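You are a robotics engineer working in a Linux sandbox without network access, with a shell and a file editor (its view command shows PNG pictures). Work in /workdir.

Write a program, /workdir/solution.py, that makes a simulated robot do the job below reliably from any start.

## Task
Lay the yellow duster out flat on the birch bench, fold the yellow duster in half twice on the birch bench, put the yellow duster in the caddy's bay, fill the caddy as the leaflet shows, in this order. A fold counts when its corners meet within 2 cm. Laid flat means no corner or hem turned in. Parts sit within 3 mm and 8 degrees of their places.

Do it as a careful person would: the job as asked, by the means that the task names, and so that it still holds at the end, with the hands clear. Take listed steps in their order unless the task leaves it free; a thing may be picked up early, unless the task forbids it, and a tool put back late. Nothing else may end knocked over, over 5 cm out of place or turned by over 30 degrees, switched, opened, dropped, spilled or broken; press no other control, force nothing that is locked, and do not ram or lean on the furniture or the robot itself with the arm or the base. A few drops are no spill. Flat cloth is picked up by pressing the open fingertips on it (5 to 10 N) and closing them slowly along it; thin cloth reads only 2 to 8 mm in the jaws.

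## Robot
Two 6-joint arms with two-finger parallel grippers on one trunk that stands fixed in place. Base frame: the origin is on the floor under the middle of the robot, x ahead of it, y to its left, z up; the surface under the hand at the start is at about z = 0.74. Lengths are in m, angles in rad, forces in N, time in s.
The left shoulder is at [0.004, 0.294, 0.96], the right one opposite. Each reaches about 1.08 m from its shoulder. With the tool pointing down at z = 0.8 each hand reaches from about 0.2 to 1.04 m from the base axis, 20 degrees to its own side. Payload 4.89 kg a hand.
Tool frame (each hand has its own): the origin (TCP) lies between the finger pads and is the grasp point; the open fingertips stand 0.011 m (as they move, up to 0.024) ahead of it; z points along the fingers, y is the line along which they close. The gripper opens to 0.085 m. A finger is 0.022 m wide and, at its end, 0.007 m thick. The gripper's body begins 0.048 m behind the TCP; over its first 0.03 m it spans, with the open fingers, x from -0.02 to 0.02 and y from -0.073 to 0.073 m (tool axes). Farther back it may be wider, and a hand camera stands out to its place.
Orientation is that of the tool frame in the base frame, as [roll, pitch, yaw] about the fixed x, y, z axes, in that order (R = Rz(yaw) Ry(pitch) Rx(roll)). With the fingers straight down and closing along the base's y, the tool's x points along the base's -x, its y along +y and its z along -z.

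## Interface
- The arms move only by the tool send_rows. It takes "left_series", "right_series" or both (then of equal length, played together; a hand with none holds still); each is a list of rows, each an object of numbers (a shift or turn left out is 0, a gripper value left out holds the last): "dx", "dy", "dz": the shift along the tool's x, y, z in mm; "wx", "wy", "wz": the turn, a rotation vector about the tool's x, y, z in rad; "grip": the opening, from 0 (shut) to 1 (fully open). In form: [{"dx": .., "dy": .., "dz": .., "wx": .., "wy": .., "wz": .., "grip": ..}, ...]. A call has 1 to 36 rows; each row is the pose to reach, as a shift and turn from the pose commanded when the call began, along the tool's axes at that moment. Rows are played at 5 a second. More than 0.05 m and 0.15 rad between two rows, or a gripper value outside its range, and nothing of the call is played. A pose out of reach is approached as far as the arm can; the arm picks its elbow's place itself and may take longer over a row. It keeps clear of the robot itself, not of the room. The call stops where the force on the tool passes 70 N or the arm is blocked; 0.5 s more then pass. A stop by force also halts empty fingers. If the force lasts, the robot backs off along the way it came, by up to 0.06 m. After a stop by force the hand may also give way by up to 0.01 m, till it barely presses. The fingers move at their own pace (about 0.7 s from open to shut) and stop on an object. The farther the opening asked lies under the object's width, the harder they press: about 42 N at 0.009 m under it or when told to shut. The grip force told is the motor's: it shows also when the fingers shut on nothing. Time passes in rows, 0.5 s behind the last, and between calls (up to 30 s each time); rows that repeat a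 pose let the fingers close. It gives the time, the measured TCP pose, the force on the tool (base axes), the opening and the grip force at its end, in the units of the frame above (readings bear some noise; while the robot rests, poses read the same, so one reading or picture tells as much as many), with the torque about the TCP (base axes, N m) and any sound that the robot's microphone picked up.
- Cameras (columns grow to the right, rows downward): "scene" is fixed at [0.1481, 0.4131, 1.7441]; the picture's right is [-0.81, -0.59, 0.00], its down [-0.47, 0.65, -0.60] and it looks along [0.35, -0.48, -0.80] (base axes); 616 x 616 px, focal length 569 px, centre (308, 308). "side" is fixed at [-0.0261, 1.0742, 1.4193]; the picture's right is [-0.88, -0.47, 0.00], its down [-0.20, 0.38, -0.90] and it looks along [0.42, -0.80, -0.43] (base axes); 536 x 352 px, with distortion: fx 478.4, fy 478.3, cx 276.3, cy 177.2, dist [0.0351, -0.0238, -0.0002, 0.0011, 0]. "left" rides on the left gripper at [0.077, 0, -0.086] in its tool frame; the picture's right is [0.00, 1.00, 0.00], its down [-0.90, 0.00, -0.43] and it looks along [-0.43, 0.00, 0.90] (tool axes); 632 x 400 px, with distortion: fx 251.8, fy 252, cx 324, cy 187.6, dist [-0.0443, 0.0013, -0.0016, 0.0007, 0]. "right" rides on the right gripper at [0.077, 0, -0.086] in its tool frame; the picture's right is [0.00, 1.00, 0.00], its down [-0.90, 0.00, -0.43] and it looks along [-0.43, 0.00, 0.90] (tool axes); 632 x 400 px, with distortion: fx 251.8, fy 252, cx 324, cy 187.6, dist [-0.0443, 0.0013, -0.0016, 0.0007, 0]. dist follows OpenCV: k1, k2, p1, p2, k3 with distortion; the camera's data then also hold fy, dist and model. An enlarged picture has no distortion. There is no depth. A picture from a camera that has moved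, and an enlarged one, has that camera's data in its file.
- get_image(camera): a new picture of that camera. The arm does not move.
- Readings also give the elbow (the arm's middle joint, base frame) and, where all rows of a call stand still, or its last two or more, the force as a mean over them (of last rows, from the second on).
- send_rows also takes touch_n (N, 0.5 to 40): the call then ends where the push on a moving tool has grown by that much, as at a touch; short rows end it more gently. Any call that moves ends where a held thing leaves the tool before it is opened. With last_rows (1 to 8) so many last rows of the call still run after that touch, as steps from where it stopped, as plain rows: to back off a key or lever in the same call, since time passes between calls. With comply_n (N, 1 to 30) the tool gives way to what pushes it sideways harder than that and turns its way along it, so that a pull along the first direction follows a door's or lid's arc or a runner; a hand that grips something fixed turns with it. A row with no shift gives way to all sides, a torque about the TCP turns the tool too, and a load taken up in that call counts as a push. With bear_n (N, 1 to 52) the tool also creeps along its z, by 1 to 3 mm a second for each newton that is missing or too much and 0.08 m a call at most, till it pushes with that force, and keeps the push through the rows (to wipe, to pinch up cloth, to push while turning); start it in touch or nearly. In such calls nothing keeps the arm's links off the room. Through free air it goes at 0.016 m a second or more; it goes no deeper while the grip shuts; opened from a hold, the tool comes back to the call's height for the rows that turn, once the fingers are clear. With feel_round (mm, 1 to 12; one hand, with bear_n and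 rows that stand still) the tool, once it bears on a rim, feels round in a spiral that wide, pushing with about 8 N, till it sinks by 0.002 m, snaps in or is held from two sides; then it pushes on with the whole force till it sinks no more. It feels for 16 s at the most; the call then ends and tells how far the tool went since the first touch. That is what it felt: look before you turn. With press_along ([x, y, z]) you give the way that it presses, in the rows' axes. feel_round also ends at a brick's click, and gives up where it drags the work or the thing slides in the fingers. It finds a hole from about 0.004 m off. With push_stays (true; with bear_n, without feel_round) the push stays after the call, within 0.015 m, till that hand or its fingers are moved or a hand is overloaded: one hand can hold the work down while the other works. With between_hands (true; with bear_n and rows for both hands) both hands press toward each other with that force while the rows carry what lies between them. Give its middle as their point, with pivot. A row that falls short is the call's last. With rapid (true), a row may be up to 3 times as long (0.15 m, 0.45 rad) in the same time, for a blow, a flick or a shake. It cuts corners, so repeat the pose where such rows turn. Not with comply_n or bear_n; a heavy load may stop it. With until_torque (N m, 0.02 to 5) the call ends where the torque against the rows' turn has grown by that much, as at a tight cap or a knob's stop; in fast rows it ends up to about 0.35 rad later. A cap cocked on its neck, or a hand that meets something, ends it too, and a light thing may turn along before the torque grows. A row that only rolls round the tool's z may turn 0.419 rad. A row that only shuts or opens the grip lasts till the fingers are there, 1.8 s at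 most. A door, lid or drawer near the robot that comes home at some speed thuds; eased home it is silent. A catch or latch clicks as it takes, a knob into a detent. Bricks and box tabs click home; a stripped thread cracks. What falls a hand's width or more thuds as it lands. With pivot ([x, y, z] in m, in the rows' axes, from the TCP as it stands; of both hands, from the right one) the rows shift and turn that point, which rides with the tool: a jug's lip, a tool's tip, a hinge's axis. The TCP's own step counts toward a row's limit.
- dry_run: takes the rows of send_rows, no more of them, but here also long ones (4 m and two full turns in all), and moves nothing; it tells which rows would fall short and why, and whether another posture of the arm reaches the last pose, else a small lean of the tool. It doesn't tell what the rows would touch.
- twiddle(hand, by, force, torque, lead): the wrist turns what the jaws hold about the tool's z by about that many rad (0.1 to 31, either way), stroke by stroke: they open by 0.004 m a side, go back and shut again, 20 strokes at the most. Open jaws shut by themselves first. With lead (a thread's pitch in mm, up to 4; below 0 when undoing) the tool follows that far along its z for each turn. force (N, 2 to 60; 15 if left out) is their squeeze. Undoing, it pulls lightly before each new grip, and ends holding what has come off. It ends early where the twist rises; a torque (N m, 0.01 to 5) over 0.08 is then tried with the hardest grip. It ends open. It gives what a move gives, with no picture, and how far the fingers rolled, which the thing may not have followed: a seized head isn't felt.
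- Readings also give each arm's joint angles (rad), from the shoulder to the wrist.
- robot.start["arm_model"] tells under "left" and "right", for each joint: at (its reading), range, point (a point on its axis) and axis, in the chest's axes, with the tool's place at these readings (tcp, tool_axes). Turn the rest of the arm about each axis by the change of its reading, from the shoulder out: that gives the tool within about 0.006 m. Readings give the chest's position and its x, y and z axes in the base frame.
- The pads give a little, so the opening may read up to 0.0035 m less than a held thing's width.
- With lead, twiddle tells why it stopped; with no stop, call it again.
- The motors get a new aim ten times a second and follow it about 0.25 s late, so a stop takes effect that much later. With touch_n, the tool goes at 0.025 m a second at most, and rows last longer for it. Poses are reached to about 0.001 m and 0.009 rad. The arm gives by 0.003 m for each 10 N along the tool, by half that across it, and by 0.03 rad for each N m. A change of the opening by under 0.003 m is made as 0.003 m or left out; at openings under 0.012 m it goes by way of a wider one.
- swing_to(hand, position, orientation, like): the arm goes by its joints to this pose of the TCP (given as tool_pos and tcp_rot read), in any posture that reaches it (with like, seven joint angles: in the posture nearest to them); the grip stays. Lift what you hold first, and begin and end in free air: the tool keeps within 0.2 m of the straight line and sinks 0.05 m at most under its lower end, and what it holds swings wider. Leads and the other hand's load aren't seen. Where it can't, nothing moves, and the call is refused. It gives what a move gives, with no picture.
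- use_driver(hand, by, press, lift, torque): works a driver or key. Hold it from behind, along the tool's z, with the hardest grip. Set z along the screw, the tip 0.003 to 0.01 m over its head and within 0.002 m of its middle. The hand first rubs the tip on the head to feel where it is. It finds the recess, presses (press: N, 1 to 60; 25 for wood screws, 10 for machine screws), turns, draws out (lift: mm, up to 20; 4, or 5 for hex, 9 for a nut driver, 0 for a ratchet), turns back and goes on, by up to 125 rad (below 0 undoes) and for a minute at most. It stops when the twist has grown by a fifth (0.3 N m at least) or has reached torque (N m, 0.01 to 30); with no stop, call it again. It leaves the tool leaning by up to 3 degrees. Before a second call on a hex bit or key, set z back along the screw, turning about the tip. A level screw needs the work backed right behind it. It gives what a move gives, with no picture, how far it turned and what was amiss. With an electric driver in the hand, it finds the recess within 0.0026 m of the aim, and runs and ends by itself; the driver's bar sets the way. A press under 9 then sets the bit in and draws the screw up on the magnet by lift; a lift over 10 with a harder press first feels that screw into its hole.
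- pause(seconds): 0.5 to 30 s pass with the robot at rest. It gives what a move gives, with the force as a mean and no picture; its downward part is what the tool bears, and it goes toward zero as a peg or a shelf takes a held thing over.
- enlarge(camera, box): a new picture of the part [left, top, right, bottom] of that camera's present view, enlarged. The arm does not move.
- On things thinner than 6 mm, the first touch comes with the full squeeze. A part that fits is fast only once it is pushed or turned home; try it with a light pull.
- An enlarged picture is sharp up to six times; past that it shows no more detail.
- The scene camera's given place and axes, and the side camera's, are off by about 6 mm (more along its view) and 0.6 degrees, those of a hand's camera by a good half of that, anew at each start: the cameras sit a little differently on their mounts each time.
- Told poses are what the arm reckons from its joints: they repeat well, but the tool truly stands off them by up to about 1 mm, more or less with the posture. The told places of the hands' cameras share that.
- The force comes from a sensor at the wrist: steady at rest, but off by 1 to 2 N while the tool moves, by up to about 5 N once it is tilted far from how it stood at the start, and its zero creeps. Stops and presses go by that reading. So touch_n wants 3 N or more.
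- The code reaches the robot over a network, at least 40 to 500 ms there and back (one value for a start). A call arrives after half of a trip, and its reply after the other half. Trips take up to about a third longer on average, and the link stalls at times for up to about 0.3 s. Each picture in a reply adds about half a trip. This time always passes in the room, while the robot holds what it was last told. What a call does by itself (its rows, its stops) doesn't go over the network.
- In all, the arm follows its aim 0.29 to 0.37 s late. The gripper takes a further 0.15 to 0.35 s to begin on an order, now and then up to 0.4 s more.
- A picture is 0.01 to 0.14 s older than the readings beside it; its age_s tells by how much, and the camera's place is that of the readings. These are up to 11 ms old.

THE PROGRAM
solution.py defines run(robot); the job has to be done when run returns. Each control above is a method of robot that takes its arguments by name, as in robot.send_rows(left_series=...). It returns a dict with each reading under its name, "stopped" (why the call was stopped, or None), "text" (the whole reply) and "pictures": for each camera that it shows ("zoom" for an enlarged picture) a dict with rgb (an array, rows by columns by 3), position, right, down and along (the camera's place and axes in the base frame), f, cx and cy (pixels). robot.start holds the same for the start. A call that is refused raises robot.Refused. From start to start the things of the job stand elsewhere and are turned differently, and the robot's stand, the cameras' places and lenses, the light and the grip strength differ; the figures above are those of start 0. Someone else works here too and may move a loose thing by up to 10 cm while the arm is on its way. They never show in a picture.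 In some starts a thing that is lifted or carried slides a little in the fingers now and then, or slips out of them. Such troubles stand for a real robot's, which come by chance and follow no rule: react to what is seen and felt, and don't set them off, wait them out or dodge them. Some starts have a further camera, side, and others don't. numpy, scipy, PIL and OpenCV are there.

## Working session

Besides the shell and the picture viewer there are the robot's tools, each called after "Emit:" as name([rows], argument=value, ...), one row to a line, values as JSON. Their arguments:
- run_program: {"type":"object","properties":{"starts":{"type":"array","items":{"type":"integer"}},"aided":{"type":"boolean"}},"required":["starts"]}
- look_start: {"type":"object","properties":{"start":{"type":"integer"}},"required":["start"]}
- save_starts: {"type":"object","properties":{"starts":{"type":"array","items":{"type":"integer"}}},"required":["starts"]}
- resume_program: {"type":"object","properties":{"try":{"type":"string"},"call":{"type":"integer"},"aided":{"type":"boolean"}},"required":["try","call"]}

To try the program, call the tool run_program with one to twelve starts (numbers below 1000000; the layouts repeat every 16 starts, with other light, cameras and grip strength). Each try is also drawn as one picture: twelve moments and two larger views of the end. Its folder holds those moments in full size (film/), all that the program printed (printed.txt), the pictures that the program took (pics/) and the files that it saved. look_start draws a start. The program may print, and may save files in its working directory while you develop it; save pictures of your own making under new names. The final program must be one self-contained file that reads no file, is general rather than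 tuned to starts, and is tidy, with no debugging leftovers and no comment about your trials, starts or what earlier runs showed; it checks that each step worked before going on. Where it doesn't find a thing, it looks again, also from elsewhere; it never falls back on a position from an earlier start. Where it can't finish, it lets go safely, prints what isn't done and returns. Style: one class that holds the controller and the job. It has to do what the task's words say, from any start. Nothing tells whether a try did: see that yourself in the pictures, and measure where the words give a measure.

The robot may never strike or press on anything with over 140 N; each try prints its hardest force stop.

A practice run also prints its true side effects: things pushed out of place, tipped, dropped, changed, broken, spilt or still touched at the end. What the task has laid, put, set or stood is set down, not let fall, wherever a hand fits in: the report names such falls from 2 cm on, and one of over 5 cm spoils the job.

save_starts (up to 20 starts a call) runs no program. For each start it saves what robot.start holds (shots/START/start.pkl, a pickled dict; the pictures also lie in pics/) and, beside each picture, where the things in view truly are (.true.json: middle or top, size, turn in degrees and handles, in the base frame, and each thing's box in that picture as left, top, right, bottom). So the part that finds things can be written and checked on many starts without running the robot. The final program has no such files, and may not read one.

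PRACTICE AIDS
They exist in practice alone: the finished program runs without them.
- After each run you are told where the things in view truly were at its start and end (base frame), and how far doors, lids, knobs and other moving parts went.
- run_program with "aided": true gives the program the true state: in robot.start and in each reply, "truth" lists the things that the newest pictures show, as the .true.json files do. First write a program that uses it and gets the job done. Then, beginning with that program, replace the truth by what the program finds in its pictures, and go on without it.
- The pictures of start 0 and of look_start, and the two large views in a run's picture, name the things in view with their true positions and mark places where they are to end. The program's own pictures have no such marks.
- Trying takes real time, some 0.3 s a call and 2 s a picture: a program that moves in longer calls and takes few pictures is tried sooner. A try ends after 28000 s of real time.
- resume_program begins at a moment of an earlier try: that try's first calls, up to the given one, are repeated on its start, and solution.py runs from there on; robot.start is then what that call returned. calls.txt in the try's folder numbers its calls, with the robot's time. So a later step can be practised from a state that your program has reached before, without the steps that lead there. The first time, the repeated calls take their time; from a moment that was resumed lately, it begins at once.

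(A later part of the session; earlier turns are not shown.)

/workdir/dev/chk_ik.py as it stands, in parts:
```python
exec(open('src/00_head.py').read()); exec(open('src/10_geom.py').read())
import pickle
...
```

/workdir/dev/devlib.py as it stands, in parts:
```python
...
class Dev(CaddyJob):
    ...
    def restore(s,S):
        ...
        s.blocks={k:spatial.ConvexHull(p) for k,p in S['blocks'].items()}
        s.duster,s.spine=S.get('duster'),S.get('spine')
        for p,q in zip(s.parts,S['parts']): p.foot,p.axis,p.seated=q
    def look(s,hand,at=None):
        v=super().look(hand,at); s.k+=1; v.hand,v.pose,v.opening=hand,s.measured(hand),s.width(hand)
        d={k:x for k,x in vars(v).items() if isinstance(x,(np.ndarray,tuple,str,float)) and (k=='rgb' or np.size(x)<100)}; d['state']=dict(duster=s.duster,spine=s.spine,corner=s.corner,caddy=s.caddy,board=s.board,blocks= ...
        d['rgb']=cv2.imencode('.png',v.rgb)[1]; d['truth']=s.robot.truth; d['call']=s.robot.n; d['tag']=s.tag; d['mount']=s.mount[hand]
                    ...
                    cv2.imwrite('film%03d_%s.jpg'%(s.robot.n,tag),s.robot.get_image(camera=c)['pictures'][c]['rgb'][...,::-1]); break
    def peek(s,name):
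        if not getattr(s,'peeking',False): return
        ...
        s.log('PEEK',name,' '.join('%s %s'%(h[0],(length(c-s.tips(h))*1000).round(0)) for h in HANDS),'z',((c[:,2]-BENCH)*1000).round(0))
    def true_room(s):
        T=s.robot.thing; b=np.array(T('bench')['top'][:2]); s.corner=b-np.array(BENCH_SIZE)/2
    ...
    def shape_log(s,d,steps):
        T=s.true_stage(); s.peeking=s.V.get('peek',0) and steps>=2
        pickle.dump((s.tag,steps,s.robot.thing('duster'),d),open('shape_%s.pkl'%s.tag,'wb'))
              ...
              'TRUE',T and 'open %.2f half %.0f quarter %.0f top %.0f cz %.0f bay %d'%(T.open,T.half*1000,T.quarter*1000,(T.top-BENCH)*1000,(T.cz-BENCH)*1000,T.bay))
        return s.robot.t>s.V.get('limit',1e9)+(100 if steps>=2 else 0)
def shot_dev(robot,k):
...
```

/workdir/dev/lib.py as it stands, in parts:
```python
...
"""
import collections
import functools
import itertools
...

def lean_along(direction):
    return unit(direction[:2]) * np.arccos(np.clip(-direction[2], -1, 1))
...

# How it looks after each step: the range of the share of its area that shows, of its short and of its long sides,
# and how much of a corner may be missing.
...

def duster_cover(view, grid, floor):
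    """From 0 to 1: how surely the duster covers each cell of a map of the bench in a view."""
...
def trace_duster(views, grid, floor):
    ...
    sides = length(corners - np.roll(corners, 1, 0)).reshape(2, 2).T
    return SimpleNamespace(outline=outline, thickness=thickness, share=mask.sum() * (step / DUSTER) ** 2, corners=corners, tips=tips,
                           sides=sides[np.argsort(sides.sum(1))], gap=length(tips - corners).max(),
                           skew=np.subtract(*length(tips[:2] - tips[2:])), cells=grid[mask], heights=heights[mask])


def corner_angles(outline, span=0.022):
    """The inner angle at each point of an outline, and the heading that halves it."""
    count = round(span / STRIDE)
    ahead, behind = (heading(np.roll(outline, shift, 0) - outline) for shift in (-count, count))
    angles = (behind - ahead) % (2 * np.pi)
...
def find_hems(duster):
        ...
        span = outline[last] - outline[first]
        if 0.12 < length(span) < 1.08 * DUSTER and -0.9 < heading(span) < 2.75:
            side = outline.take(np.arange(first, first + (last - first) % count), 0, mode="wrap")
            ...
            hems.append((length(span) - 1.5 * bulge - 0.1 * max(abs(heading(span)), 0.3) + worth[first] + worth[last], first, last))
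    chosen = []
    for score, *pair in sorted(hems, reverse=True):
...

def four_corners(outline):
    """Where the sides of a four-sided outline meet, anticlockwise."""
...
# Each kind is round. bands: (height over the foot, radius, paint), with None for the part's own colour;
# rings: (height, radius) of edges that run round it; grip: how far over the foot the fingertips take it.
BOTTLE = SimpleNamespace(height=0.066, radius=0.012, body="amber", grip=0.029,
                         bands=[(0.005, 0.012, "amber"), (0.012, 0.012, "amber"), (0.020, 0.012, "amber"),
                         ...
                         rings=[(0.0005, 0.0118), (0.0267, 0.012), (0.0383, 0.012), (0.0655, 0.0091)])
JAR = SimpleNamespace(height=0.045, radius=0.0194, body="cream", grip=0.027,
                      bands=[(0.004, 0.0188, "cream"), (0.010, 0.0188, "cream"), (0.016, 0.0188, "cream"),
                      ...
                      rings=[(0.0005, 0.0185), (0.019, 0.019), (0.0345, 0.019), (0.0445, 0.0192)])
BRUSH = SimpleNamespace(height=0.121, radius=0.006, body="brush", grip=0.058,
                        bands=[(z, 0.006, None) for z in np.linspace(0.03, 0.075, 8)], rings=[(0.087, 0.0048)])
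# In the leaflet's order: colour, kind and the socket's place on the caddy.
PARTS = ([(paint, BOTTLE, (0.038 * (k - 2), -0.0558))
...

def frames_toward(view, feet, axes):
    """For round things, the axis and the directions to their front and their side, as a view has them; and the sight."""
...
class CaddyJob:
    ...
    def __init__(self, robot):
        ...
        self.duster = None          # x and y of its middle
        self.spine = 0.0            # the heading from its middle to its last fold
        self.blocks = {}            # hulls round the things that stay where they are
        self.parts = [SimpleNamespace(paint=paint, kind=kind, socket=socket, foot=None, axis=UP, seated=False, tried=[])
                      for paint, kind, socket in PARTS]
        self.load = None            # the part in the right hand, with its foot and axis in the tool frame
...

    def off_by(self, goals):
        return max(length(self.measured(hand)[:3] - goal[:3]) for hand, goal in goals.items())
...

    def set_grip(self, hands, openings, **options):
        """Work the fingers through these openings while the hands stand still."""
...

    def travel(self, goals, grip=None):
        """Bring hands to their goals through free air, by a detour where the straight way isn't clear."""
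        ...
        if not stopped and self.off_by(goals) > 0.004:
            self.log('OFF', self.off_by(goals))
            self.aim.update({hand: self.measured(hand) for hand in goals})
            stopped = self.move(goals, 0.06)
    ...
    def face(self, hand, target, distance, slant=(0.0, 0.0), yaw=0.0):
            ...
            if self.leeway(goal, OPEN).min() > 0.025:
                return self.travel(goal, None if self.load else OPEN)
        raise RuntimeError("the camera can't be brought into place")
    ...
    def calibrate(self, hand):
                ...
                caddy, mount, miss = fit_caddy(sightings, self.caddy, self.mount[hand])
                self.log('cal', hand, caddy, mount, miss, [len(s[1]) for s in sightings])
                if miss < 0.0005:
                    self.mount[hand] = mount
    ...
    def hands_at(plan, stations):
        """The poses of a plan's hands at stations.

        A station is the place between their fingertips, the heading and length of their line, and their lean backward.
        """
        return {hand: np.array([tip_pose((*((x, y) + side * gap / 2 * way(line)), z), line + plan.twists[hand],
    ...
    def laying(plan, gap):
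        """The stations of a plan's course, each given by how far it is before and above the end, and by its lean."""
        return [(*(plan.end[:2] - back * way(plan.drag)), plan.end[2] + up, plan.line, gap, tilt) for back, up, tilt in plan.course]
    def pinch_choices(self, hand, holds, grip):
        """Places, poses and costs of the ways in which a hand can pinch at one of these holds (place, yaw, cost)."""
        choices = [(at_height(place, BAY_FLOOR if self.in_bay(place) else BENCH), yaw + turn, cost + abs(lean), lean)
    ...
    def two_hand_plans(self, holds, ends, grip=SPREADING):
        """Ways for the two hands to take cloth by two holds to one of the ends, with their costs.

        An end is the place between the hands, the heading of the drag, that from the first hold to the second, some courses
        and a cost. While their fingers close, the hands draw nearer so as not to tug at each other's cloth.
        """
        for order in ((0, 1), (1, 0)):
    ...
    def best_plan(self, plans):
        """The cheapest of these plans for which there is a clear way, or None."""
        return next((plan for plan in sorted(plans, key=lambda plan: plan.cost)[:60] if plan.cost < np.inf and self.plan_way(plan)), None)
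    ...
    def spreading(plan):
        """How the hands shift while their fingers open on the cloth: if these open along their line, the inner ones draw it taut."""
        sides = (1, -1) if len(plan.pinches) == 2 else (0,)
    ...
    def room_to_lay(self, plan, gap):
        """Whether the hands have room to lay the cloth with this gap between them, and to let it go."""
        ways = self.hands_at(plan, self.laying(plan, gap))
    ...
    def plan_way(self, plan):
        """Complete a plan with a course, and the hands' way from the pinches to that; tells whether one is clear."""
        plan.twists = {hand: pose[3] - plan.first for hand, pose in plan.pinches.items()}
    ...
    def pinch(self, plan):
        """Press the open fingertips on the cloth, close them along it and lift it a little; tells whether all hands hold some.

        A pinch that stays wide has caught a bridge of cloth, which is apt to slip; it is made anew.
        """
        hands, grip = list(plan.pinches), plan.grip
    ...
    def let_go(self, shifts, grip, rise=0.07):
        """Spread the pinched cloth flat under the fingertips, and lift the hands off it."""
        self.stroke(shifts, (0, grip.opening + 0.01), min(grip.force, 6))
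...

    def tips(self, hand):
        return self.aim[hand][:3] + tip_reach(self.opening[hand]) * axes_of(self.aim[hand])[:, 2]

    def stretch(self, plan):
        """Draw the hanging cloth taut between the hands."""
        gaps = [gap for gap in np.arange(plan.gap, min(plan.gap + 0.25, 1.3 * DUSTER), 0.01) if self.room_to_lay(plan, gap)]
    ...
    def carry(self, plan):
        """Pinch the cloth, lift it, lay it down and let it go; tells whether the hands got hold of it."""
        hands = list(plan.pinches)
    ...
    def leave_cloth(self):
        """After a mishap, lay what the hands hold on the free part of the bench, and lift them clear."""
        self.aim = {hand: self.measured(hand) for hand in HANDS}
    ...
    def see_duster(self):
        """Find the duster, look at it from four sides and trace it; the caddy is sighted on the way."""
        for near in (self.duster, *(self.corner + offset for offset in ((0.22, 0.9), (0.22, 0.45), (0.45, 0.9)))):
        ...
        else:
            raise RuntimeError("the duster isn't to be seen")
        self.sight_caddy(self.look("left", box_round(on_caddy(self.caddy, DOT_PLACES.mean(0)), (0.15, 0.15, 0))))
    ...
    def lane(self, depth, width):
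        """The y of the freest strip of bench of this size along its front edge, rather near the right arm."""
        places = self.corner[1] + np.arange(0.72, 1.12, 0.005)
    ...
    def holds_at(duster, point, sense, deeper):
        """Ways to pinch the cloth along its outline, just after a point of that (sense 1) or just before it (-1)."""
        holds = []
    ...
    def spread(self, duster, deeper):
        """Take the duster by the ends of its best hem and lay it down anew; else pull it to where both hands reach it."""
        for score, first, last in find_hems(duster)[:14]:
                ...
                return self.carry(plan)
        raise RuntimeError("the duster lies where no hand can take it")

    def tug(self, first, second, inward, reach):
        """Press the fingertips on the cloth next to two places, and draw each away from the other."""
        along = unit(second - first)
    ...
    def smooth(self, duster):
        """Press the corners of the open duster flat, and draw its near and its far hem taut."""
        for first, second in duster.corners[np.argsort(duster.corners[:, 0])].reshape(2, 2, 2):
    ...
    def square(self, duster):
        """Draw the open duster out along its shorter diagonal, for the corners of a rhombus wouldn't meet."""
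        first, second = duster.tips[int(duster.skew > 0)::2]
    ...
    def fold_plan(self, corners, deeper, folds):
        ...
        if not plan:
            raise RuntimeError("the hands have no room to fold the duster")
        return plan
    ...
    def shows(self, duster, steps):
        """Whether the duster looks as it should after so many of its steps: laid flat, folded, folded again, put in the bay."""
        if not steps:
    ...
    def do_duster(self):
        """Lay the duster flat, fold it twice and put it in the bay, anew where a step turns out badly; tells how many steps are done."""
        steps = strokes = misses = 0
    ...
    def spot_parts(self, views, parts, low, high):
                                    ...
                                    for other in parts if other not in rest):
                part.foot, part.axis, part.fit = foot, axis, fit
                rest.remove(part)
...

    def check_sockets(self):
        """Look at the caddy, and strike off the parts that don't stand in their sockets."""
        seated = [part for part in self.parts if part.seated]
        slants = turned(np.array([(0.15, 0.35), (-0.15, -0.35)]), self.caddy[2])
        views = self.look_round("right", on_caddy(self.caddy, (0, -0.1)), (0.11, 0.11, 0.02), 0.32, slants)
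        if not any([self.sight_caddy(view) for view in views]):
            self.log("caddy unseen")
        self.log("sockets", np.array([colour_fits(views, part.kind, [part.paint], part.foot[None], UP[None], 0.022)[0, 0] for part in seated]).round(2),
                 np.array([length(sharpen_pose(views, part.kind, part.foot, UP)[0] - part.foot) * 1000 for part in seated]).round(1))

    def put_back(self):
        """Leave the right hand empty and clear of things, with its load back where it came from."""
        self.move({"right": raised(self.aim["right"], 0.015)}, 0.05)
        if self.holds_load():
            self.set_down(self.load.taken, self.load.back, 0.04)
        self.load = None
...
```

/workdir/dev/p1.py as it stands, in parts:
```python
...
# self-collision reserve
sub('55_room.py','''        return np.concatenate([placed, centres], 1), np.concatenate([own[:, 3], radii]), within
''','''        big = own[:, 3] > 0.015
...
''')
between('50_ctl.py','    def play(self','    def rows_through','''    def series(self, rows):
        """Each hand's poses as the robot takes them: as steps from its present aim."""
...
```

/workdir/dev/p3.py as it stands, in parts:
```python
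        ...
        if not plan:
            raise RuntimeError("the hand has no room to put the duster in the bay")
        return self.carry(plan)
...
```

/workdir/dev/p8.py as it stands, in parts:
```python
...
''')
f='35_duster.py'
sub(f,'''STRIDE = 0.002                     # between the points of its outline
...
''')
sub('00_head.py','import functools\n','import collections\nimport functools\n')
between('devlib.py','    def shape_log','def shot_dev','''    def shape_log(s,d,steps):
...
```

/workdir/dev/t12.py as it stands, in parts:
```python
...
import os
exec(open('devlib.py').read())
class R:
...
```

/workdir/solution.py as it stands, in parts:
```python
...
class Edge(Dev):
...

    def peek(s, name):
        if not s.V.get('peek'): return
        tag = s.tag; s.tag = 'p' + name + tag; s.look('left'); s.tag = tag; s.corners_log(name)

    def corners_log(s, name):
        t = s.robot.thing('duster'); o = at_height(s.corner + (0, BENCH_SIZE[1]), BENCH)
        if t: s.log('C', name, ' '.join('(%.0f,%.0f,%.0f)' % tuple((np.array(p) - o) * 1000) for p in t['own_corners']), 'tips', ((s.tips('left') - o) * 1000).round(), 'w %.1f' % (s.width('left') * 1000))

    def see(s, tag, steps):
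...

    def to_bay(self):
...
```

```bash
cd /workdir/runs; grep -h "sockets" 015_*/log.txt | awk '{print}' | cut -c1-170 | awk 'NR%10==0 || NR%10==9 || NR%10==1'; grep -h "felt" 015_*/log.txt | cut -c1-110 | head -20; grep -hc TROUBLE 015_*/log.txt; cat ../dev/e8.py; sed -n 40,92p ../dev/src/25_paint.py
```

```text
[74 170] sockets [0.54] [0.3]
[259 567] sockets [0.52 0.64 0.67 0.67 0.72 0.72 0.74 0.73 0.32] [0.2 0.5 0.7 0.3 0.7 0.8 1.1 0.2 1.2]
[277 608] sockets [0.52 0.63 0.68 0.7  0.72 0.71 0.73 0.73 0.35 0.62] [0.8 0.6 0.5 0.7 0.9 1.  0.4 0.7 1.3 1.1]
[73 185] sockets [0.53] [0.3]
[306 750] sockets [0.53 0.63 0.66 0.68 0.66 0.71 0.74 0.72 0.35] [0.5 0.7 0.5 0.7 0.4 0.9 0.7 0.7 0.8]
[324 795] sockets [0.53 0.65 0.66 0.7  0.66 0.72 0.75 0.73 0.33 0.58] [0.6 0.9 0.4 0.7 0.6 1.  0.8 0.7 0.9 0.8]
[49 106] sockets [0.57] [0.4]
[272 605] sockets [0.57 0.67 0.69 0.54 0.59 0.74 0.55 0.79 0.72] [0.7 0.3 1.2 0.5 0.3 0.4 0.8 0.8 1.9]
[290 648] sockets [0.57 0.67 0.69 0.54 0.59 0.74 0.55 0.78 0.67 0.52] [0.6 0.3 1.3 0.5 0.5 0.3 0.9 0.9 1.6 0.9]
[74 179] sockets [0.54] [0.6]
[262 602] sockets [0.56 0.67 0.71 0.69 0.7  0.72 0.66 0.75 0.56] [0.5 0.7 0.9 0.6 1.  0.7 0.5 0.6 0.6]
[280 644] sockets [0.56 0.69 0.72 0.66 0.7  0.73 0.67 0.75 0.59 0.27] [0.3 0.2 0.2 0.2 0.3 0.1 0.6 0.1 0.  1.6]
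[49 105] sockets [0.56] [0.8]
[246 535] sockets [0.56 0.65 0.69 0.79 0.68 0.72 0.76 0.74 0.36] [0.6 0.3 0.4 0.4 0.3 0.5 0.3 0.4 1.6]
[264 575] sockets [0.57 0.63 0.66 0.74 0.69 0.72 0.75 0.76 0.39 0.55] [1.3 0.9 0.8 0.8 0.7 0.9 0.8 0.5 2.1 0.5]
[49 104] sockets [0.55] [0.8]
[234 505] sockets [0.55 0.64 0.66 0.66 0.67 0.71 0.73 0.72 0.44] [0.5 0.5 0.4 0.3 0.3 0.7 0.3 0.5 0.3]
[252 546] sockets [0.54 0.64 0.67 0.69 0.7  0.71 0.74 0.73 0.46 0.61] [0.5 0.5 0.4 0.3 0.4 0.7 0.3 0.4 0.2 0.7]
[68 158] felt {} [-0.2478  0.5516 -0.1002] right [ 0.4084  0.0881  0.8003  1.6946  0.0049 -0.0105] err [0. 0. 
[101 235] felt {} [ 0.2519  0.3887 -0.0001] right [ 0.4133  0.0509  0.7993  1.6946 -0.0004 -0.0001] err [0. 0.
[194 429] felt {} [0.188  0.4881 0.1003] right [0.3455 0.0529 0.797  1.6866 0.0012 0.0032] err [0. 0. 0.] F [-
[235 511] felt {} [ 0.1952  0.5524 -0.1975] right [ 0.357  -0.0432  0.7967  1.6926  0.0014 -0.0069] err [0. 0.
[260 638] felt {} [0.4926 0.0337 8.2011] right [ 0.4761  0.0268  0.8052  1.5686  0.0036 -0.    ] err [0. 0. 0.
[261 642] felt {} [0.5926 0.0337 8.2011] right [ 0.4762  0.0268  0.8052  1.5686  0.0036 -0.    ] err [0. 0. 0.
[282 689] felt {} [ 0.4732 -0.1395 -0.4996] right [ 0.4763 -0.0209  0.796   1.5696 -0.0016  0.    ] err [0. 0.
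[76 170] felt {} [0.0878 0.5144 7.6   ] right [ 0.5988 -0.0493  0.8075  1.5096 -0.0034  0.0032] err [0. 0. 0.]
[77 173] felt {} [0.0878 0.6144 7.6   ] right [ 0.5988 -0.0492  0.8075  1.5096 -0.0034  0.0032] err [0. 0. 0.]
[142 320] felt {} [ 0.2535  0.6825 -0.2   ] right [ 0.6038  0.0266  0.7997  1.5096 -0.0005 -0.002 ] err [0. 0.
[163 364] felt {} [0.1666 0.5651 3.7032] right [ 0.6061  0.064   0.8031  1.5096 -0.0006  0.    ] err [0. 0. 0.
[164 368] felt {} [0.1666 0.5651 3.8032] right [ 0.6061  0.064   0.8032  1.5096 -0.0015  0.0021] err [0. 0. 0.
[68 168] felt {} [ 0.3417 -0.1099 -0.2001] right [ 0.6101 -0.006   0.8     0.1246  0.0019  0.0007] err [0. 0. 
[109 254] felt {} [ 0.1685 -0.3385 -0.1003] right [ 0.5351 -0.0151  0.8001  0.1226 -0.0039 -0.0011] err [0. 0.
[130 298] felt {} [-0.0098 -0.4299 -0.2999] right [ 0.4972 -0.0196  0.8     0.1216 -0.      0.0004] err [0. 0.
[151 342] felt {} [ 0.7532 -0.2981 -0.5003] right [ 0.4601 -0.0242  0.7998  0.1256 -0.0028 -0.002 ] err [0. 0.
[216 500] felt {} [ 0.0115 -0.2944 -0.0997] right [ 0.5265  0.0517  0.7966  0.1256  0.0032 -0.0012] err [0. 0.
[237 544] felt {} [ 0.6844 -0.4155 -0.2019] right [ 0.4799  0.0458  0.7959  0.1236 -0.0004  0.0036] err [0. 0.
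[256 590] felt {} [ 1.2787  0.2995 -0.3198] right [0.6147 0.0627 0.8288 0.1256 0.0069 0.0015] err [0. 0. 0.] F
[64 135] felt {} [-0.1077  0.1664  0.0002] right [ 0.433   0.0459  0.8004  1.4906  0.0001 -0.004 ] err [0. 0. 
0
0
0
0
0
0
def run(robot):
    j=Dev(robot)
    try:
        j.tag='survey'; j.survey(); j.log('room',j.corner,j.caddy,list(j.blocks))
        for p in j.parts:
            j.tag=p.paint; ok=j.seat(p); j.log('SEAT',p.paint,ok)
        j.look_round('right',on_caddy(j.caddy,(0,-0.09)),(0.13,0.13,0.03),0.36,[(0.2,0),(-0.1,0.25)])
        j.log('end',' | '.join(j.ptext(p) for p in j.parts))
    except Exception as e:
        import traceback; j.log('ERR',traceback.format_exc())


@functools.cache
def chance_table(paint):
    """The chance that a tone belongs to the paint rather than to another or to something unknown."""
    others = sum(paint_table(other) * (1 if other in ("wood", "board") else 0.2) for other in PAINTS if other != paint)
    return paint_table(paint) / (paint_table(paint) + others + 0.05)


def chances(view, points, paints):
    """For each of the paints, the chance that a view shows it at these points; nan where it doesn't show them."""
    pixels = project(view, points)
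    cells = tone_cells(tones(sample(view.rgb, pixels)) - view.wood)
    seen = sample(view.clear, pixels) == 255
    return [np.where(seen, chance_table(paint)[cells], np.nan) for paint in paints]


def average(values, axis=0, blank=0.0):
    """The mean of the values that are known."""
    known = ~np.isnan(values)
    return (np.where(known, values, 0).sum(axis) + 1e-3 * blank) / (known.sum(axis) + 1e-3)


def paint_map(views, points, paint):
    return average([chances(view, points, [paint])[0] for view in views])


def wood_tone(views):
    """The tone of the bench in full light, as the camera of these views from above shows it."""
    grid = at_height(plan_grid((0.4, -0.55), (0.68, 0.6), 0.004), BENCH)
    tone = np.vstack([tones(sample(view.rgb, project(view, grid)))[sample(view.clear, project(view, grid)) == 255]
                      for view in views])
    tone = tone[tone[:, 1] > np.percentile(tone[:, 1], 60) - 0.12]
    tone = tone - (tone[:, :1] - np.percentile(tone[:, 0], 75)) * SHADE
    return np.percentile(tone, 40, axis=0)


def clear_of_fingers(view, pose, opening):
    """A mask of the part of a hand camera's picture that the gripper leaves free."""
    balls = hand_balls(opening)
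    centres = pose[:3] + balls[:, :3] @ axes_of(pose).T
    depths = (centres - view.eye) @ view.axes[2]
    clear = np.full(view.rgb.shape[:2], 255, np.uint8)
    for pixel, depth, ball in zip(project(view, centres), depths, balls):
        if ball[2] > -0.08:
            cv2.circle(clear, np.round(pixel).astype(int).tolist(), int(view.focal[0] * (ball[3] + 0.005) / depth), 0, -1)
    return clear


def hide(view, points):
    """Leave out of a view what lies behind the convex body with these corners."""
    edges = [np.linspace(a, b, 12) for a, b in itertools.combinations(points, 2)]
    cv2.fillConvexPoly(view.clear, cv2.convexHull(np.int32(project(view, np.vstack(edges)))), 0)
```

```bash
cd /workdir/dev; cat > t48.py <<'E'
from dv import *
np.set_printoptions(precision=2)
for d in sorted(glob.glob('/workdir/runs/015_*')):
    calls=[int(l[1:].split()[0]) for l in open(d+'/log.txt') if 'sockets' in l]
    V=views(d.split('/')[-1]); E=[];F=[]
    for n,c in enumerate(calls):
        W=[v for v in V if v.call<=c][-2:]; S=W[-1].state
        for v in W: v.__dict__.update(vars(mounted(v,v.mount))); v.wood=S['wood'][v.hand]; v.clear=clear_of_fingers(v,v.pose,v.opening)
        f=np.array([colour_fits(W,k,[p],on_caddy(S['caddy'],s,SOCKET_FLOOR)[None],UP[None],0.022)[0,0] for p,k,s in PARTS])
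        E.append(np.where(np.arange(10)>n,f,0)); F.append(np.where(np.arange(10)<=n,f,1))
    print('empty max',np.max(E,0),'full min',np.min(F,0))
E
python3 t48.py
```

```text
empty max [0.   0.05 0.   0.33 0.19 0.19 0.   0.2  0.   0.  ] full min [0.51 0.63 0.66 0.66 0.7  0.71 0.73 0.72 0.32 0.61]
empty max [0.   0.05 0.01 0.34 0.19 0.01 0.01 0.2  0.   0.  ] full min [0.52 0.63 0.66 0.65 0.62 0.71 0.74 0.72 0.35 0.56]
empty max [0.   0.05 0.   0.34 0.18 0.07 0.02 0.21 0.   0.  ] full min [0.55 0.65 0.69 0.55 0.59 0.77 0.56 0.76 0.69 0.5 ]
empty max [0.   0.08 0.01 0.33 0.19 0.07 0.02 0.21 0.   0.  ] full min [0.53 0.67 0.71 0.66 0.7  0.72 0.61 0.74 0.58 0.3 ]
empty max [0.   0.06 0.01 0.3  0.07 0.03 0.01 0.2  0.   0.  ] full min [0.55 0.6  0.67 0.7  0.63 0.68 0.74 0.75 0.33 0.55]
empty max [0.   0.05 0.01 0.31 0.18 0.02 0.   0.2  0.   0.  ] full min [0.53 0.63 0.65 0.63 0.62 0.7  0.73 0.72 0.43 0.57]
```

```bash
cd /workdir/dev; cat > src/60_cloth.py <<'E'

    # ------------------------------------------------------------ carrying cloth by pinches

    @staticmethod
    def hands_at(plan, stations):
        """The poses of a plan's hands at stations.

        A station is the place between their fingertips, the heading and length of their line, and their lean backward.
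        """
        return {hand: np.array([tip_pose((*((x, y) + side * gap / 2 * way(line)), z), line + plan.twists[hand],
                                         -side * plan.splays[hand] * way(line) - (tilt, 0), 0)
                                for x, y, z, line, gap, tilt in stations])
                for hand, side in zip(HANDS, (1, -1)) if hand in plan.pinches}

    @staticmethod
    def laying(plan, gap):
        """The stations of a plan's course, each given by how far it is before and above the end, and by its lean."""
        return [(*(plan.end + (-back, 0, up)), plan.line, gap, tilt) for back, up, tilt in plan.course]

    def pinch_choices(self, hand, holds):
        """Places, poses and costs of the ways in which a hand can pinch at one of these holds (place, yaw, cost)."""
        choices = [(at_height(place, BAY_FLOOR if self.in_bay(place) else BENCH), yaw + turn, cost + abs(lean), lean)
                   for place, yaw, cost in holds for turn in (0, np.pi) for lean in (0, -0.25, 0.25, -0.45, 0.45, -0.6, 0.6, -0.75, 0.75)]
        poses = self.unwound(hand, [tip_pose(place + at_height(0.006 * np.sign(lean) * way(yaw), 0.005 + 0.011 * abs(np.sin(lean))),
                                             yaw, lean * way(yaw), PINCH) for place, yaw, _, lean in choices])
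        clear = np.minimum(self.clearance(hand, poses, PINCH), self.clearance(hand, raised(poses, 0.06), PINCH)) > 0.004
        return (np.array([choice[0] for choice in choices])[clear], poses[clear],
                np.array([choice[2] for choice in choices])[clear])

    def two_hand_plans(self, holds, ends, folding=False):
        """Ways for the two hands to take cloth by two holds to one of the ends, with their costs.

        An end is the place between the hands, the heading from the first hold to the second, some courses and a cost.
        While their fingers close, the hands draw nearer so as not to tug at each other's cloth.
        """
        for order in ((0, 1), (1, 0)):
            places, poses, costs = zip(*(self.pinch_choices(hand, holds[number]) for hand, number in zip(HANDS, order)))
            if not all(map(len, poses)):
                continue
            between = None
            for end, line, courses, cost in ends:
                line = line + np.pi * order[1]
                turn = wrap(line - heading(places[0][0] - places[1][0]))
                if abs(turn) > 2.1 or np.sin(line) < -0.4:
                    continue
                between = self.apart(*poses, PINCH, crosswise=True) if between is None else between
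                left, right = (np.where(np.abs(poses[k][:, 3] + turn - self.pan(hand, end)) < 2.8, costs[k], np.inf)
                               for k, hand in enumerate(HANDS))
                total = left[:, None] + right + 0.2 * abs(turn) + np.where(between > 0.008, -8 * np.minimum(between, 0.04), np.inf)
                for i, j in zip(*np.unravel_index(np.argsort(total, axis=None)[:8], total.shape)):
                    pinches, pair = {"left": poses[0][i], "right": poses[1][j]}, np.array([places[0][i], places[1][j]])
                    closing = at_height(across(way([pose[3] for pose in pinches.values()])), 0)
                    nearer = np.clip(length(pair[0] - pair[1]) / 2 - 0.04, 0, PINCH / 2)
                    shifts = nearer * closing * np.sum(closing * unit(pair[::-1] - pair), 1, keepdims=True)
                    span = np.subtract(*(pair + shifts))
                    yield SimpleNamespace(pinches=pinches, shifts=dict(zip(HANDS, shifts)), middle=(pair + shifts).mean(0),
                                          first=heading(span), line=heading(span) + wrap(line - heading(span)), gap=length(span),
                                          end=end, courses=courses, folding=folding, cost=cost + total[i, j])

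    def one_hand_plans(self, holds, end, turn, course):
        """Ways for the left hand to take cloth by a hold along a course to an end, turning it on the way."""
        for place, pose, cost in zip(*self.pinch_choices("left", holds)):
            if abs(pose[3] + turn - self.pan("left", end)) < 2.8:
                yield SimpleNamespace(pinches={"left": pose}, shifts={"left": np.zeros(3)}, middle=place, first=0, line=turn, gap=0,
                                      end=end, courses=[course], folding=False, cost=cost + 0.1 * abs(pose[3]))

    def best_plan(self, plans):
        """The cheapest of these plans for which there is a clear way, or None."""
        return next((plan for plan in sorted(plans, key=lambda plan: plan.cost)[:70] if plan.cost < np.inf and self.plan_way(plan)), None)

    @staticmethod
    def spreading(plan):
        """How the hands shift while their fingers open on the cloth: if these open along their line, the inner ones draw it taut."""
        sides = (1, -1) if len(plan.pinches) == 2 else (0,)
        return {hand: (PINCH / 2 + 0.008) * abs(np.sin(plan.twists[hand])) * at_height(side * way(plan.line), np.sin(plan.splays[hand]))
                for hand, side in zip(plan.pinches, sides)}

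    def room_to_lay(self, plan, gap):
        """Whether the hands have room to lay the cloth with this gap between them, and to let it go."""
        ways = self.hands_at(plan, self.laying(plan, gap))
        opened = {hand: raised(ways[hand][-1], 1, shift - 0.005 * UP) for hand, shift in self.spreading(plan).items()}
        return self.leeway(ways, 0.02).min() > 0.006 and (plan.folding or self.leeway(opened, PINCH + 0.01).min() > 0.004)

    def plan_way(self, plan):
        """Complete a plan with a course, and the hands' way from the pinches to that; tells whether one is clear."""
        plan.twists = {hand: pose[3] - plan.first for hand, pose in plan.pinches.items()}
        for plan.course in plan.courses:
            lay = self.laying(plan, plan.gap)
            lifted = np.array([*plan.middle[:2], min(lay[0][2], BENCH + 0.2), plan.first, plan.gap, 0])
            over = np.linspace(lifted, lay[0], 2 + int(abs(plan.line - plan.first) / 0.35))
            free = {hand: [] for hand in plan.pinches}
            for splay in (0, 0.25, 0.5, 0.7) if plan.gap else (0,):
                plan.splays = dict.fromkeys(HANDS, splay)
                for hand, poses in self.hands_at(plan, lay).items():
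                    free[hand] += [splay] * int(self.clearance(hand, poses, 0.02).min() > 0.006)
            for splays in sorted(itertools.product(*free.values()), key=sum):
                plan.splays = dict(zip(free, splays))
                for stops in (over, over[1:]) if self.room_to_lay(plan, plan.gap) else ():
                    ways = {hand: np.vstack([raised(plan.pinches[hand], 1, plan.shifts[hand] + 0.03 * UP), poses])
                            for hand, poses in self.hands_at(plan, [*stops, *lay[1:]]).items()}
                    rows = self.rows_through(ways, 0.24, {hand: poses[0] for hand, poses in ways.items()})
                    if self.leeway(rows, 0.012).min() > 0.004 and self.within_reach(ways, PINCH):
                        plan.lift = {hand: poses[:1 + len(stops)] for hand, poses in ways.items()}
                        return True
        return False

    def stroke(self, shifts, openings, force=0, wait=3):
        """Shift the hands while the fingers go from one opening to another, pressing with this force."""
        progress = np.array([0] * wait + [*np.linspace(0, 1, max(round(np.ptp(openings) / 0.005) + 1, 9)), 1, 1])
        rows = {hand: [raised(self.aim[hand], share, shift) for share in [0, *progress[:-1]]] for hand, shift in shifts.items()}
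        return self.play(rows, np.interp(progress, (0, 1), openings), **({"bear_n": force} if force else {}))

    def holding(self, hands):
        return [hand for hand in hands if self.width(hand) > 0.0005]

    def pinch(self, plan):
        """Press the open fingertips on the cloth, close them along it and lift it a little; tells whether all hands hold some.

        A pinch that stays wide has caught a bridge of cloth, which is apt to slip; it is made anew.
        """
        hands = list(plan.pinches)
        self.travel({hand: raised(pose, 0.05) for hand, pose in plan.pinches.items()}, PINCH)
        for slide, force, last in ((0, 7, plan.folding), (0.004, 9, False), (-0.003, 6, True)):
            self.lead({hand: raised(plan.pinches[hand], -slide, unit(plan.shifts[hand])) for hand in hands}, 0.08)
            self.stroke({hand: plan.shifts[hand] for hand in hands}, (PINCH, 0), force, 6)
            first = [self.width(hand) for hand in hands]  # dev
            self.lead({hand: [raised(self.aim[hand], rise) for rise in (0.012, 0.025, 0.025)] for hand in hands}, 0.03)
            self.log('pinched', first, [self.width(hand) for hand in hands], None, hands)  # dev
            hands = [hand for hand in hands if not 0.0012 < self.width(hand) < (0.016 if last else 0.0065)]
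            if not hands:
                return True
            hands = list(plan.pinches) if last else hands
            self.lead({hand: raised(self.aim[hand], -0.023) for hand in hands}, 0.06)
            self.let_go({hand: -plan.shifts[hand] for hand in hands}, 0.07 if last else 0.01)
            if last:
                return False

    def let_go(self, shifts, rise=0.07):
        """Spread the pinched cloth flat under the fingertips, and lift the hands off it."""
        self.stroke(shifts, (0, PINCH + 0.01), 6)
        self.lead({hand: raised(self.aim[hand], rise) for hand in shifts}, 0.1)

    def stretch(self, plan):
        """Draw the hanging cloth taut between the hands."""
        gaps = [gap for gap in np.arange(plan.gap, min(plan.gap + 0.25, 1.3 * DUSTER), 0.01) if self.room_to_lay(plan, gap)]
        if len(gaps) > 1:
            self.move(self.hands_at(plan, self.laying(plan, max(gaps))[:1]), 0.012, touch_n=3)
            self.log('stretch', plan.gap, max(gaps), length(self.tips("left") - self.tips("right")))  # dev
            plan.gap = max(length(self.tips("left") - self.tips("right")) - 0.006, plan.gap)
            self.move(self.hands_at(plan, self.laying(plan, plan.gap)[:1]), 0.05)

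    def carry(self, plan):
        """Pinch the cloth, lift it, lay it down and let it go; tells whether the hands got hold of it."""
        hands = list(plan.pinches)
        self.note(pinches=plan.pinches, **getattr(plan, 'notes', {}))  # dev
        self.log('plan', 'cost', plan.cost, 'splay', plan.splays, 'first', plan.first, plan.end, 'course', plan.courses.index(plan.course), 'F' if plan.folding else 'r' if len(hands) == 1 else 'X' if plan.cost > 5 else 'E')  # dev
        if not self.pinch(plan):
            return False
        self.lead(plan.lift, 0.14)
        if len(self.holding(hands)) == 2 and not plan.folding:
            self.stretch(plan)
        stations = self.laying(plan, plan.gap)[1:]
        self.lead(self.hands_at(plan, stations if self.holding(hands) == hands else stations[-2:]), 0.12)
        self.duster = plan.end[:2] - (0.4 * min(plan.course[0][1], DUSTER), 0)
        if plan.folding:
            self.set_grip(hands, [0.016] * 3)
            self.lead({hand: backed(self.aim[hand], 0.05) for hand in hands}, 0.06)
        else:
            self.let_go(self.spreading(plan))
        return True

    def leave_cloth(self):
        """After a mishap, lay what the hands hold on the free part of the bench, and lift them clear."""
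        self.aim = {hand: self.measured(hand) for hand in HANDS}
        hands = [hand for hand in HANDS if self.opening[hand] == 0]
        if hands:
            middle = np.mean([self.tips(hand) for hand in hands], 0)
            end = np.array([self.corner[0] + 0.28, self.lane(0.3, DUSTER), BENCH + 0.02])
            stops = [middle + (0.03, 0, 0.04), at_height(middle + (0.06, 0, 0), BENCH + 0.3), end + (-0.15, 0, 0.28), end]
            starts = dict(self.aim)
            for stop in stops:
                self.move({hand: raised(starts[hand], 1, stop - middle) for hand in hands}, 0.12, **({"touch_n": 8} if stop is end else {}))
            self.set_grip(hands, [0.03] * 3)
            self.duster = end[:2] - (0.08, 0)
        self.move({hand: raised(self.aim[hand], np.clip(BENCH + 0.15 - self.aim[hand][2], 0, 1)) for hand in HANDS}, 0.1)

    # ------------------------------------------------------------ laying the duster flat

    def see_duster(self):
        """Find the duster, look at it from four sides and trace it; the caddy is sighted on the way."""
        for near in (self.duster, *(self.corner + offset for offset in ((0.22, 0.9), (0.22, 0.45), (0.45, 0.9)))):
            self.face("left", at_height(near, BENCH), 0.46)
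            grid = plan_grid(near - 0.32, near + 0.32, 0.002)
            cells = grid[largest_patch(ndimage.binary_closing(duster_cover(self.look("left"), grid, BENCH) > 0.4, iterations=2))]
            if len(cells) > 1500:
                break
        else:
            raise RuntimeError("the duster isn't to be seen")
        if near[1] < self.caddy[1] + 0.4:
            self.sight_caddy(self.look("left", box_round(on_caddy(self.caddy, DOT_PLACES.mean(0)), (0.15, 0.15, 0))))
        low, high = cells.min(0) - 0.015, cells.max(0) + 0.015
        self.duster = (low + high) / 2
        floor = BAY_FLOOR if self.in_bay(self.duster) else BENCH
        half = (high - low) / 2
        views = self.look_round("left", at_height(self.duster, floor + 0.01), (*half, 0.01), np.clip(2.7 * half.max(), 0.3, 0.43),
                                0.27 * way(np.radians([0, 90, 180, 270])))
        return trace_duster(views, plan_grid(low - 0.01, high + 0.01, 0.001), floor)

    def in_bay(self, places):
        offsets = turned(places - on_caddy(self.caddy, BAY_MIDDLE)[:2], -self.caddy[2])
        return np.all(np.abs(offsets) < np.add(BAY_HALF, 0.003))

    def lane(self, depth, width):
        """The y of the freest strip of bench of this size along its front edge, rather near the right arm."""
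        places = self.corner[1] + np.arange(0.72, 1.12, 0.005)
        strips = places[:, None, None] * (0, 1) + plan_grid((0, -width / 2), (depth + 0.01, width / 2 + 0.001), width / 20).reshape(-1, 2)
        points = at_height(strips + (self.corner[0], 0), BENCH + 0.003)
        gaps = np.min([self.room_gap(points), box_gap(points, at_height(self.caddy, BENCH), self.caddy[2], [*CADDY_HALF, 1])], (0, 2))
        return places[np.argmin(25 * np.maximum(0.045 - gaps, 0) + places)]

    def over_edge(self, hang, overturning, tilt=0.0, height=0.006):
        """Ends for cloth that hangs down so far: it is hung before the bench and drawn up over the edge, which turns its hem out.

        Their courses begin with the one that is farthest from the edge. Laying it on its other face costs something.
        """
        ends = []
        for short, aside in itertools.product((0, 0.025, 0.05, 0.08), (0, 0.02)):
            depth = hang + 0.025 - short
            end = np.array([self.corner[0] + depth, self.lane(depth + 0.015, DUSTER + 0.02) + aside, BENCH + height])
            courses = [[(depth - 0.06, hang + 0.01, lean), (depth + clear, hang + 0.01, lean), (depth + clear, 0.055, lean),
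                        (depth - 0.05, 0.045, max(lean / 2, tilt)), (0.04, 0.022, tilt), (0, 0, tilt)]
                       for clear, lean in ((0.045, 0.4), (0.04, 0.7), (0.025, 0.5), (0.02, 0.2))]
            ends += [(end, line, courses, 15 * short + 10 * aside + cost) for line, cost in ((np.pi / 2, 0), (-np.pi / 2, overturning))]
        return ends

    @staticmethod
    def holds_at(duster, point, sense, deeper):
        """Ways to pinch the cloth along its outline, just after a point of that (sense 1) or just before it (-1)."""
        holds = []
        for skip, cost in ((0.01, 0), (0.03, 0.8), (0.05, 1.1)):
            first, last = np.take(duster.outline, sorted(point + sense * round(run / STRIDE) for run in (skip, skip + PINCH)), 0, mode="wrap")
            inward = across(unit(last - first))
            holds += [((first + last) / 2 + (0.012 + deeper + 0.02 * abs(turn)) * inward, heading(inward) + turn, cost + 2 * abs(turn))
                      for turn in (0, -0.4, 0.4)]
        return holds

    def spread(self, duster, deeper):
        """Take the duster by the ends of its best hem and lay it down anew; else pull it to where both hands reach it."""
        for score, first, last in find_hems(duster)[:14]:
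            hang = np.hypot(DUSTER - 0.012, 0.7 * max(DUSTER - length(duster.outline[last] - duster.outline[first]), 0))
            holds = self.holds_at(duster, first, 1, deeper), self.holds_at(duster, last, -1, deeper)
            plan = self.best_plan(self.two_hand_plans(holds, self.over_edge(hang, 6 if duster.share < MOSTLY_OPEN else np.inf)))
            self.log('hem', round(score, 3), duster.outline[[first, last]].round(3).tolist(), plan and plan.cost)  # dev
            if plan:
                plan.notes = dict(hem=[(duster.outline[first],), (duster.outline[last],)])  # dev
                return self.carry(plan)
        angles, inward = corner_angles(duster.outline)
        end = np.array([self.corner[0] + 0.27, self.lane(0.27, 0.2), BENCH + 0.006])
        for point in np.argsort(angles + 30 * duster.thickness)[::4]:
            holds = self.holds_at(duster, point, 1, deeper) + self.holds_at(duster, point, -1, deeper)
            plan = self.best_plan(self.one_hand_plans(holds, end, wrap(np.pi - inward[point]), [(0.18, 0.3, 0), (0.04, 0.022, 0), (0, 0, 0)]))
            if plan:
                return self.carry(plan)
        raise RuntimeError("the duster lies where no hand can take it")

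    def tug(self, first, second, inward, reach):
        """Press the fingertips on the cloth next to two places, and draw each away from the other."""
        along = unit(second - first)
        holds = [[(place + inward + side * (0.01 + PINCH / 2) * along, heading(across(along)), 0)] for place, side in ((first, 1), (second, -1))]
        plans = [plan for plan in self.two_hand_plans(holds, [(first, heading(along), None, 0)]) if plan.cost < np.inf]
        if plans:
            plan = min(plans, key=lambda plan: plan.cost)
            self.travel({hand: raised(pose, 0.03) for hand, pose in plan.pinches.items()}, PINCH)
            self.lead(plan.pinches, 0.08)
            self.stroke({hand: -reach * unit(shift) for hand, shift in plan.shifts.items()}, (PINCH, PINCH), 6, 5)
            self.lead({hand: raised(self.aim[hand], 0.04) for hand in HANDS}, 0.1)
        self.log('tug', reach, len(plans))  # dev

    def smooth(self, duster):
        """Press the corners of the open duster flat, and draw its near and its far hem taut."""
        for first, second in duster.corners[np.argsort(duster.corners[:, 0])].reshape(2, 2, 2):
            self.tug(first, second, 0.012 * unit(2 * duster.corners.mean(0) - first - second), 0.016)

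    def square(self, duster):
        """Draw the open duster out along its shorter diagonal, for the corners of a rhombus wouldn't meet."""
        first, second = duster.tips[int(duster.skew > 0)::2]
        self.tug(first + 0.008 * unit(second - first), second + 0.008 * unit(first - second), 0, abs(duster.skew) / 4 + 0.001)

    # ------------------------------------------------------------ folding the duster and putting it away

    def fold_once(self, duster, deeper):
        """Halve the open duster: pinch it at the ends of the fold, lift it and lay it down with its hems toward the robot."""
        middles = (duster.corners + np.roll(duster.corners, 1, 0)) / 2
        ends, plans = self.over_edge(DUSTER / 2 + 0.01, 0, 0.6, 0.012)[:8], []
        for line in (middles[::2], middles[1::2]):
            holds = [[(place + (0.017 + deeper) * unit(other - place), heading(other - place), 0)] for place, other in (line, line[::-1])]
            plans += self.two_hand_plans(holds, ends, folding=True)
        plan = self.best_plan(plans)
        if not plan:
            raise RuntimeError("the hands have no room to fold the duster")
        return self.carry(plan)

    def overhangs(self, duster):
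        """Whether the folded duster's left side stands out over the bench's left end as it should."""
        corners, outward = from_left(duster.corners)
        x, y = corners[1] - self.corner - (0, BENCH_SIZE[1])
        return 0 < x < 0.09 and abs(y - OVERHANG - 0.002) < 0.009 and abs(outward[0]) < 0.1

    def slide_out(self, duster):
        """Press the fingertips on the folded duster and slide it partly over the bench's left end."""
        corners, outward = from_left(duster.corners)
        places = corners[:2].mean(0) - (OVERHANG + 0.022) * outward, self.corner + (0.105, BENCH_SIZE[1] - 0.022)
        start, end = (tip_pose(at_height(place, BENCH + 0.008), yaw, (0, 0), OPEN) for place, yaw in zip(places, (heading(outward), np.pi / 2)))
        self.log('plan', 's')  # dev
        self.travel({"left": raised(start, 0.04)}, OPEN)
        self.lead({"left": start}, 0.08)
        self.play({"left": [start] * 5 + [*self.rows_through({"left": end}, 0.09)["left"], end]}, bear_n=4)
        self.lead({"left": raised(self.aim["left"], 0.06)}, 0.12)
        self.duster = self.duster + end[:2] - start[:2]

    def take_edge(self, place, outward, thickness):
        """Take the cloth by its faces at a place of its overhanging edge; tells whether the hand holds it."""
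        lean, opening, yaw = 1.0, 0.035 + thickness, heading(outward) - np.pi / 2
        tip, under = at_height(place - BITE * outward, BENCH + 0.003), at_height(np.cos(lean) * outward, -np.sin(lean))
        wide = tip_pose(tip + (opening / 2 - thickness) * under, yaw, -lean * outward, opening)
        self.travel({"left": backed(wide, 0.04)}, opening)
        self.lead({"left": wide}, 0.06)
        self.stroke({"left": (tip_pose(tip, yaw, -lean * outward, 0) - wide)[:3]}, (opening, 0), wait=1)
        self.log('pinched', [self.width('left')] * 2)  # dev
        if not self.holding(["left"]):
            self.leave_edge()
            return False
        return True

    def leave_edge(self):
        """Open the leaning hand's upper finger, and draw the lower one out from under the cloth."""
        closing = axes_of(self.aim["left"])[:, 1]
        self.stroke({"left": 0.005 * np.sign(closing[2]) * closing}, (0, 0.016), wait=0)
        clear = backed(self.aim["left"], 0.035)
        self.lead({"left": [clear, raised(clear, 0.04)]}, 0.06)

    def fold_again(self, duster):
        """Take the halved duster's overhanging end, next to its loose corners, and turn it over onto the other end."""
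        corners, outward = from_left(duster.corners)
        inset = -self.V.get('ins', 35) / 1000 * across(outward)
        self.log('plan', 'G')  # dev
        if not self.take_edge(corners[1] + inset, outward, 0.007):
            return False
        start, goal = self.tips("left"), at_height(corners[2] + inset + (BITE + 0.005) * outward, BENCH + 0.012)
        self.lead({"left": [tip_pose(start + (goal - start) * (1 - np.cos(angle)) / 2 + 0.095 * np.sin(angle) * UP, self.aim["left"][3],
                                     np.interp(angle, (0.45, 2.7), (-1.0, 0.9)) * outward, 0) for angle in np.linspace(0, np.pi, 13)[1:]]}, 0.09)
        self.peek('laid')  # dev
        self.leave_edge()
        if self.V.get('wipe'): self.wipe(corners[2], outward)  # dev
        self.duster = corners[2:].mean(0) + DUSTER / 4 * outward
        return True

    def way_into_bay(self):
        """The best poses by which the left hand draws the hanging duster over the bay's rim and lays it in the bay."""
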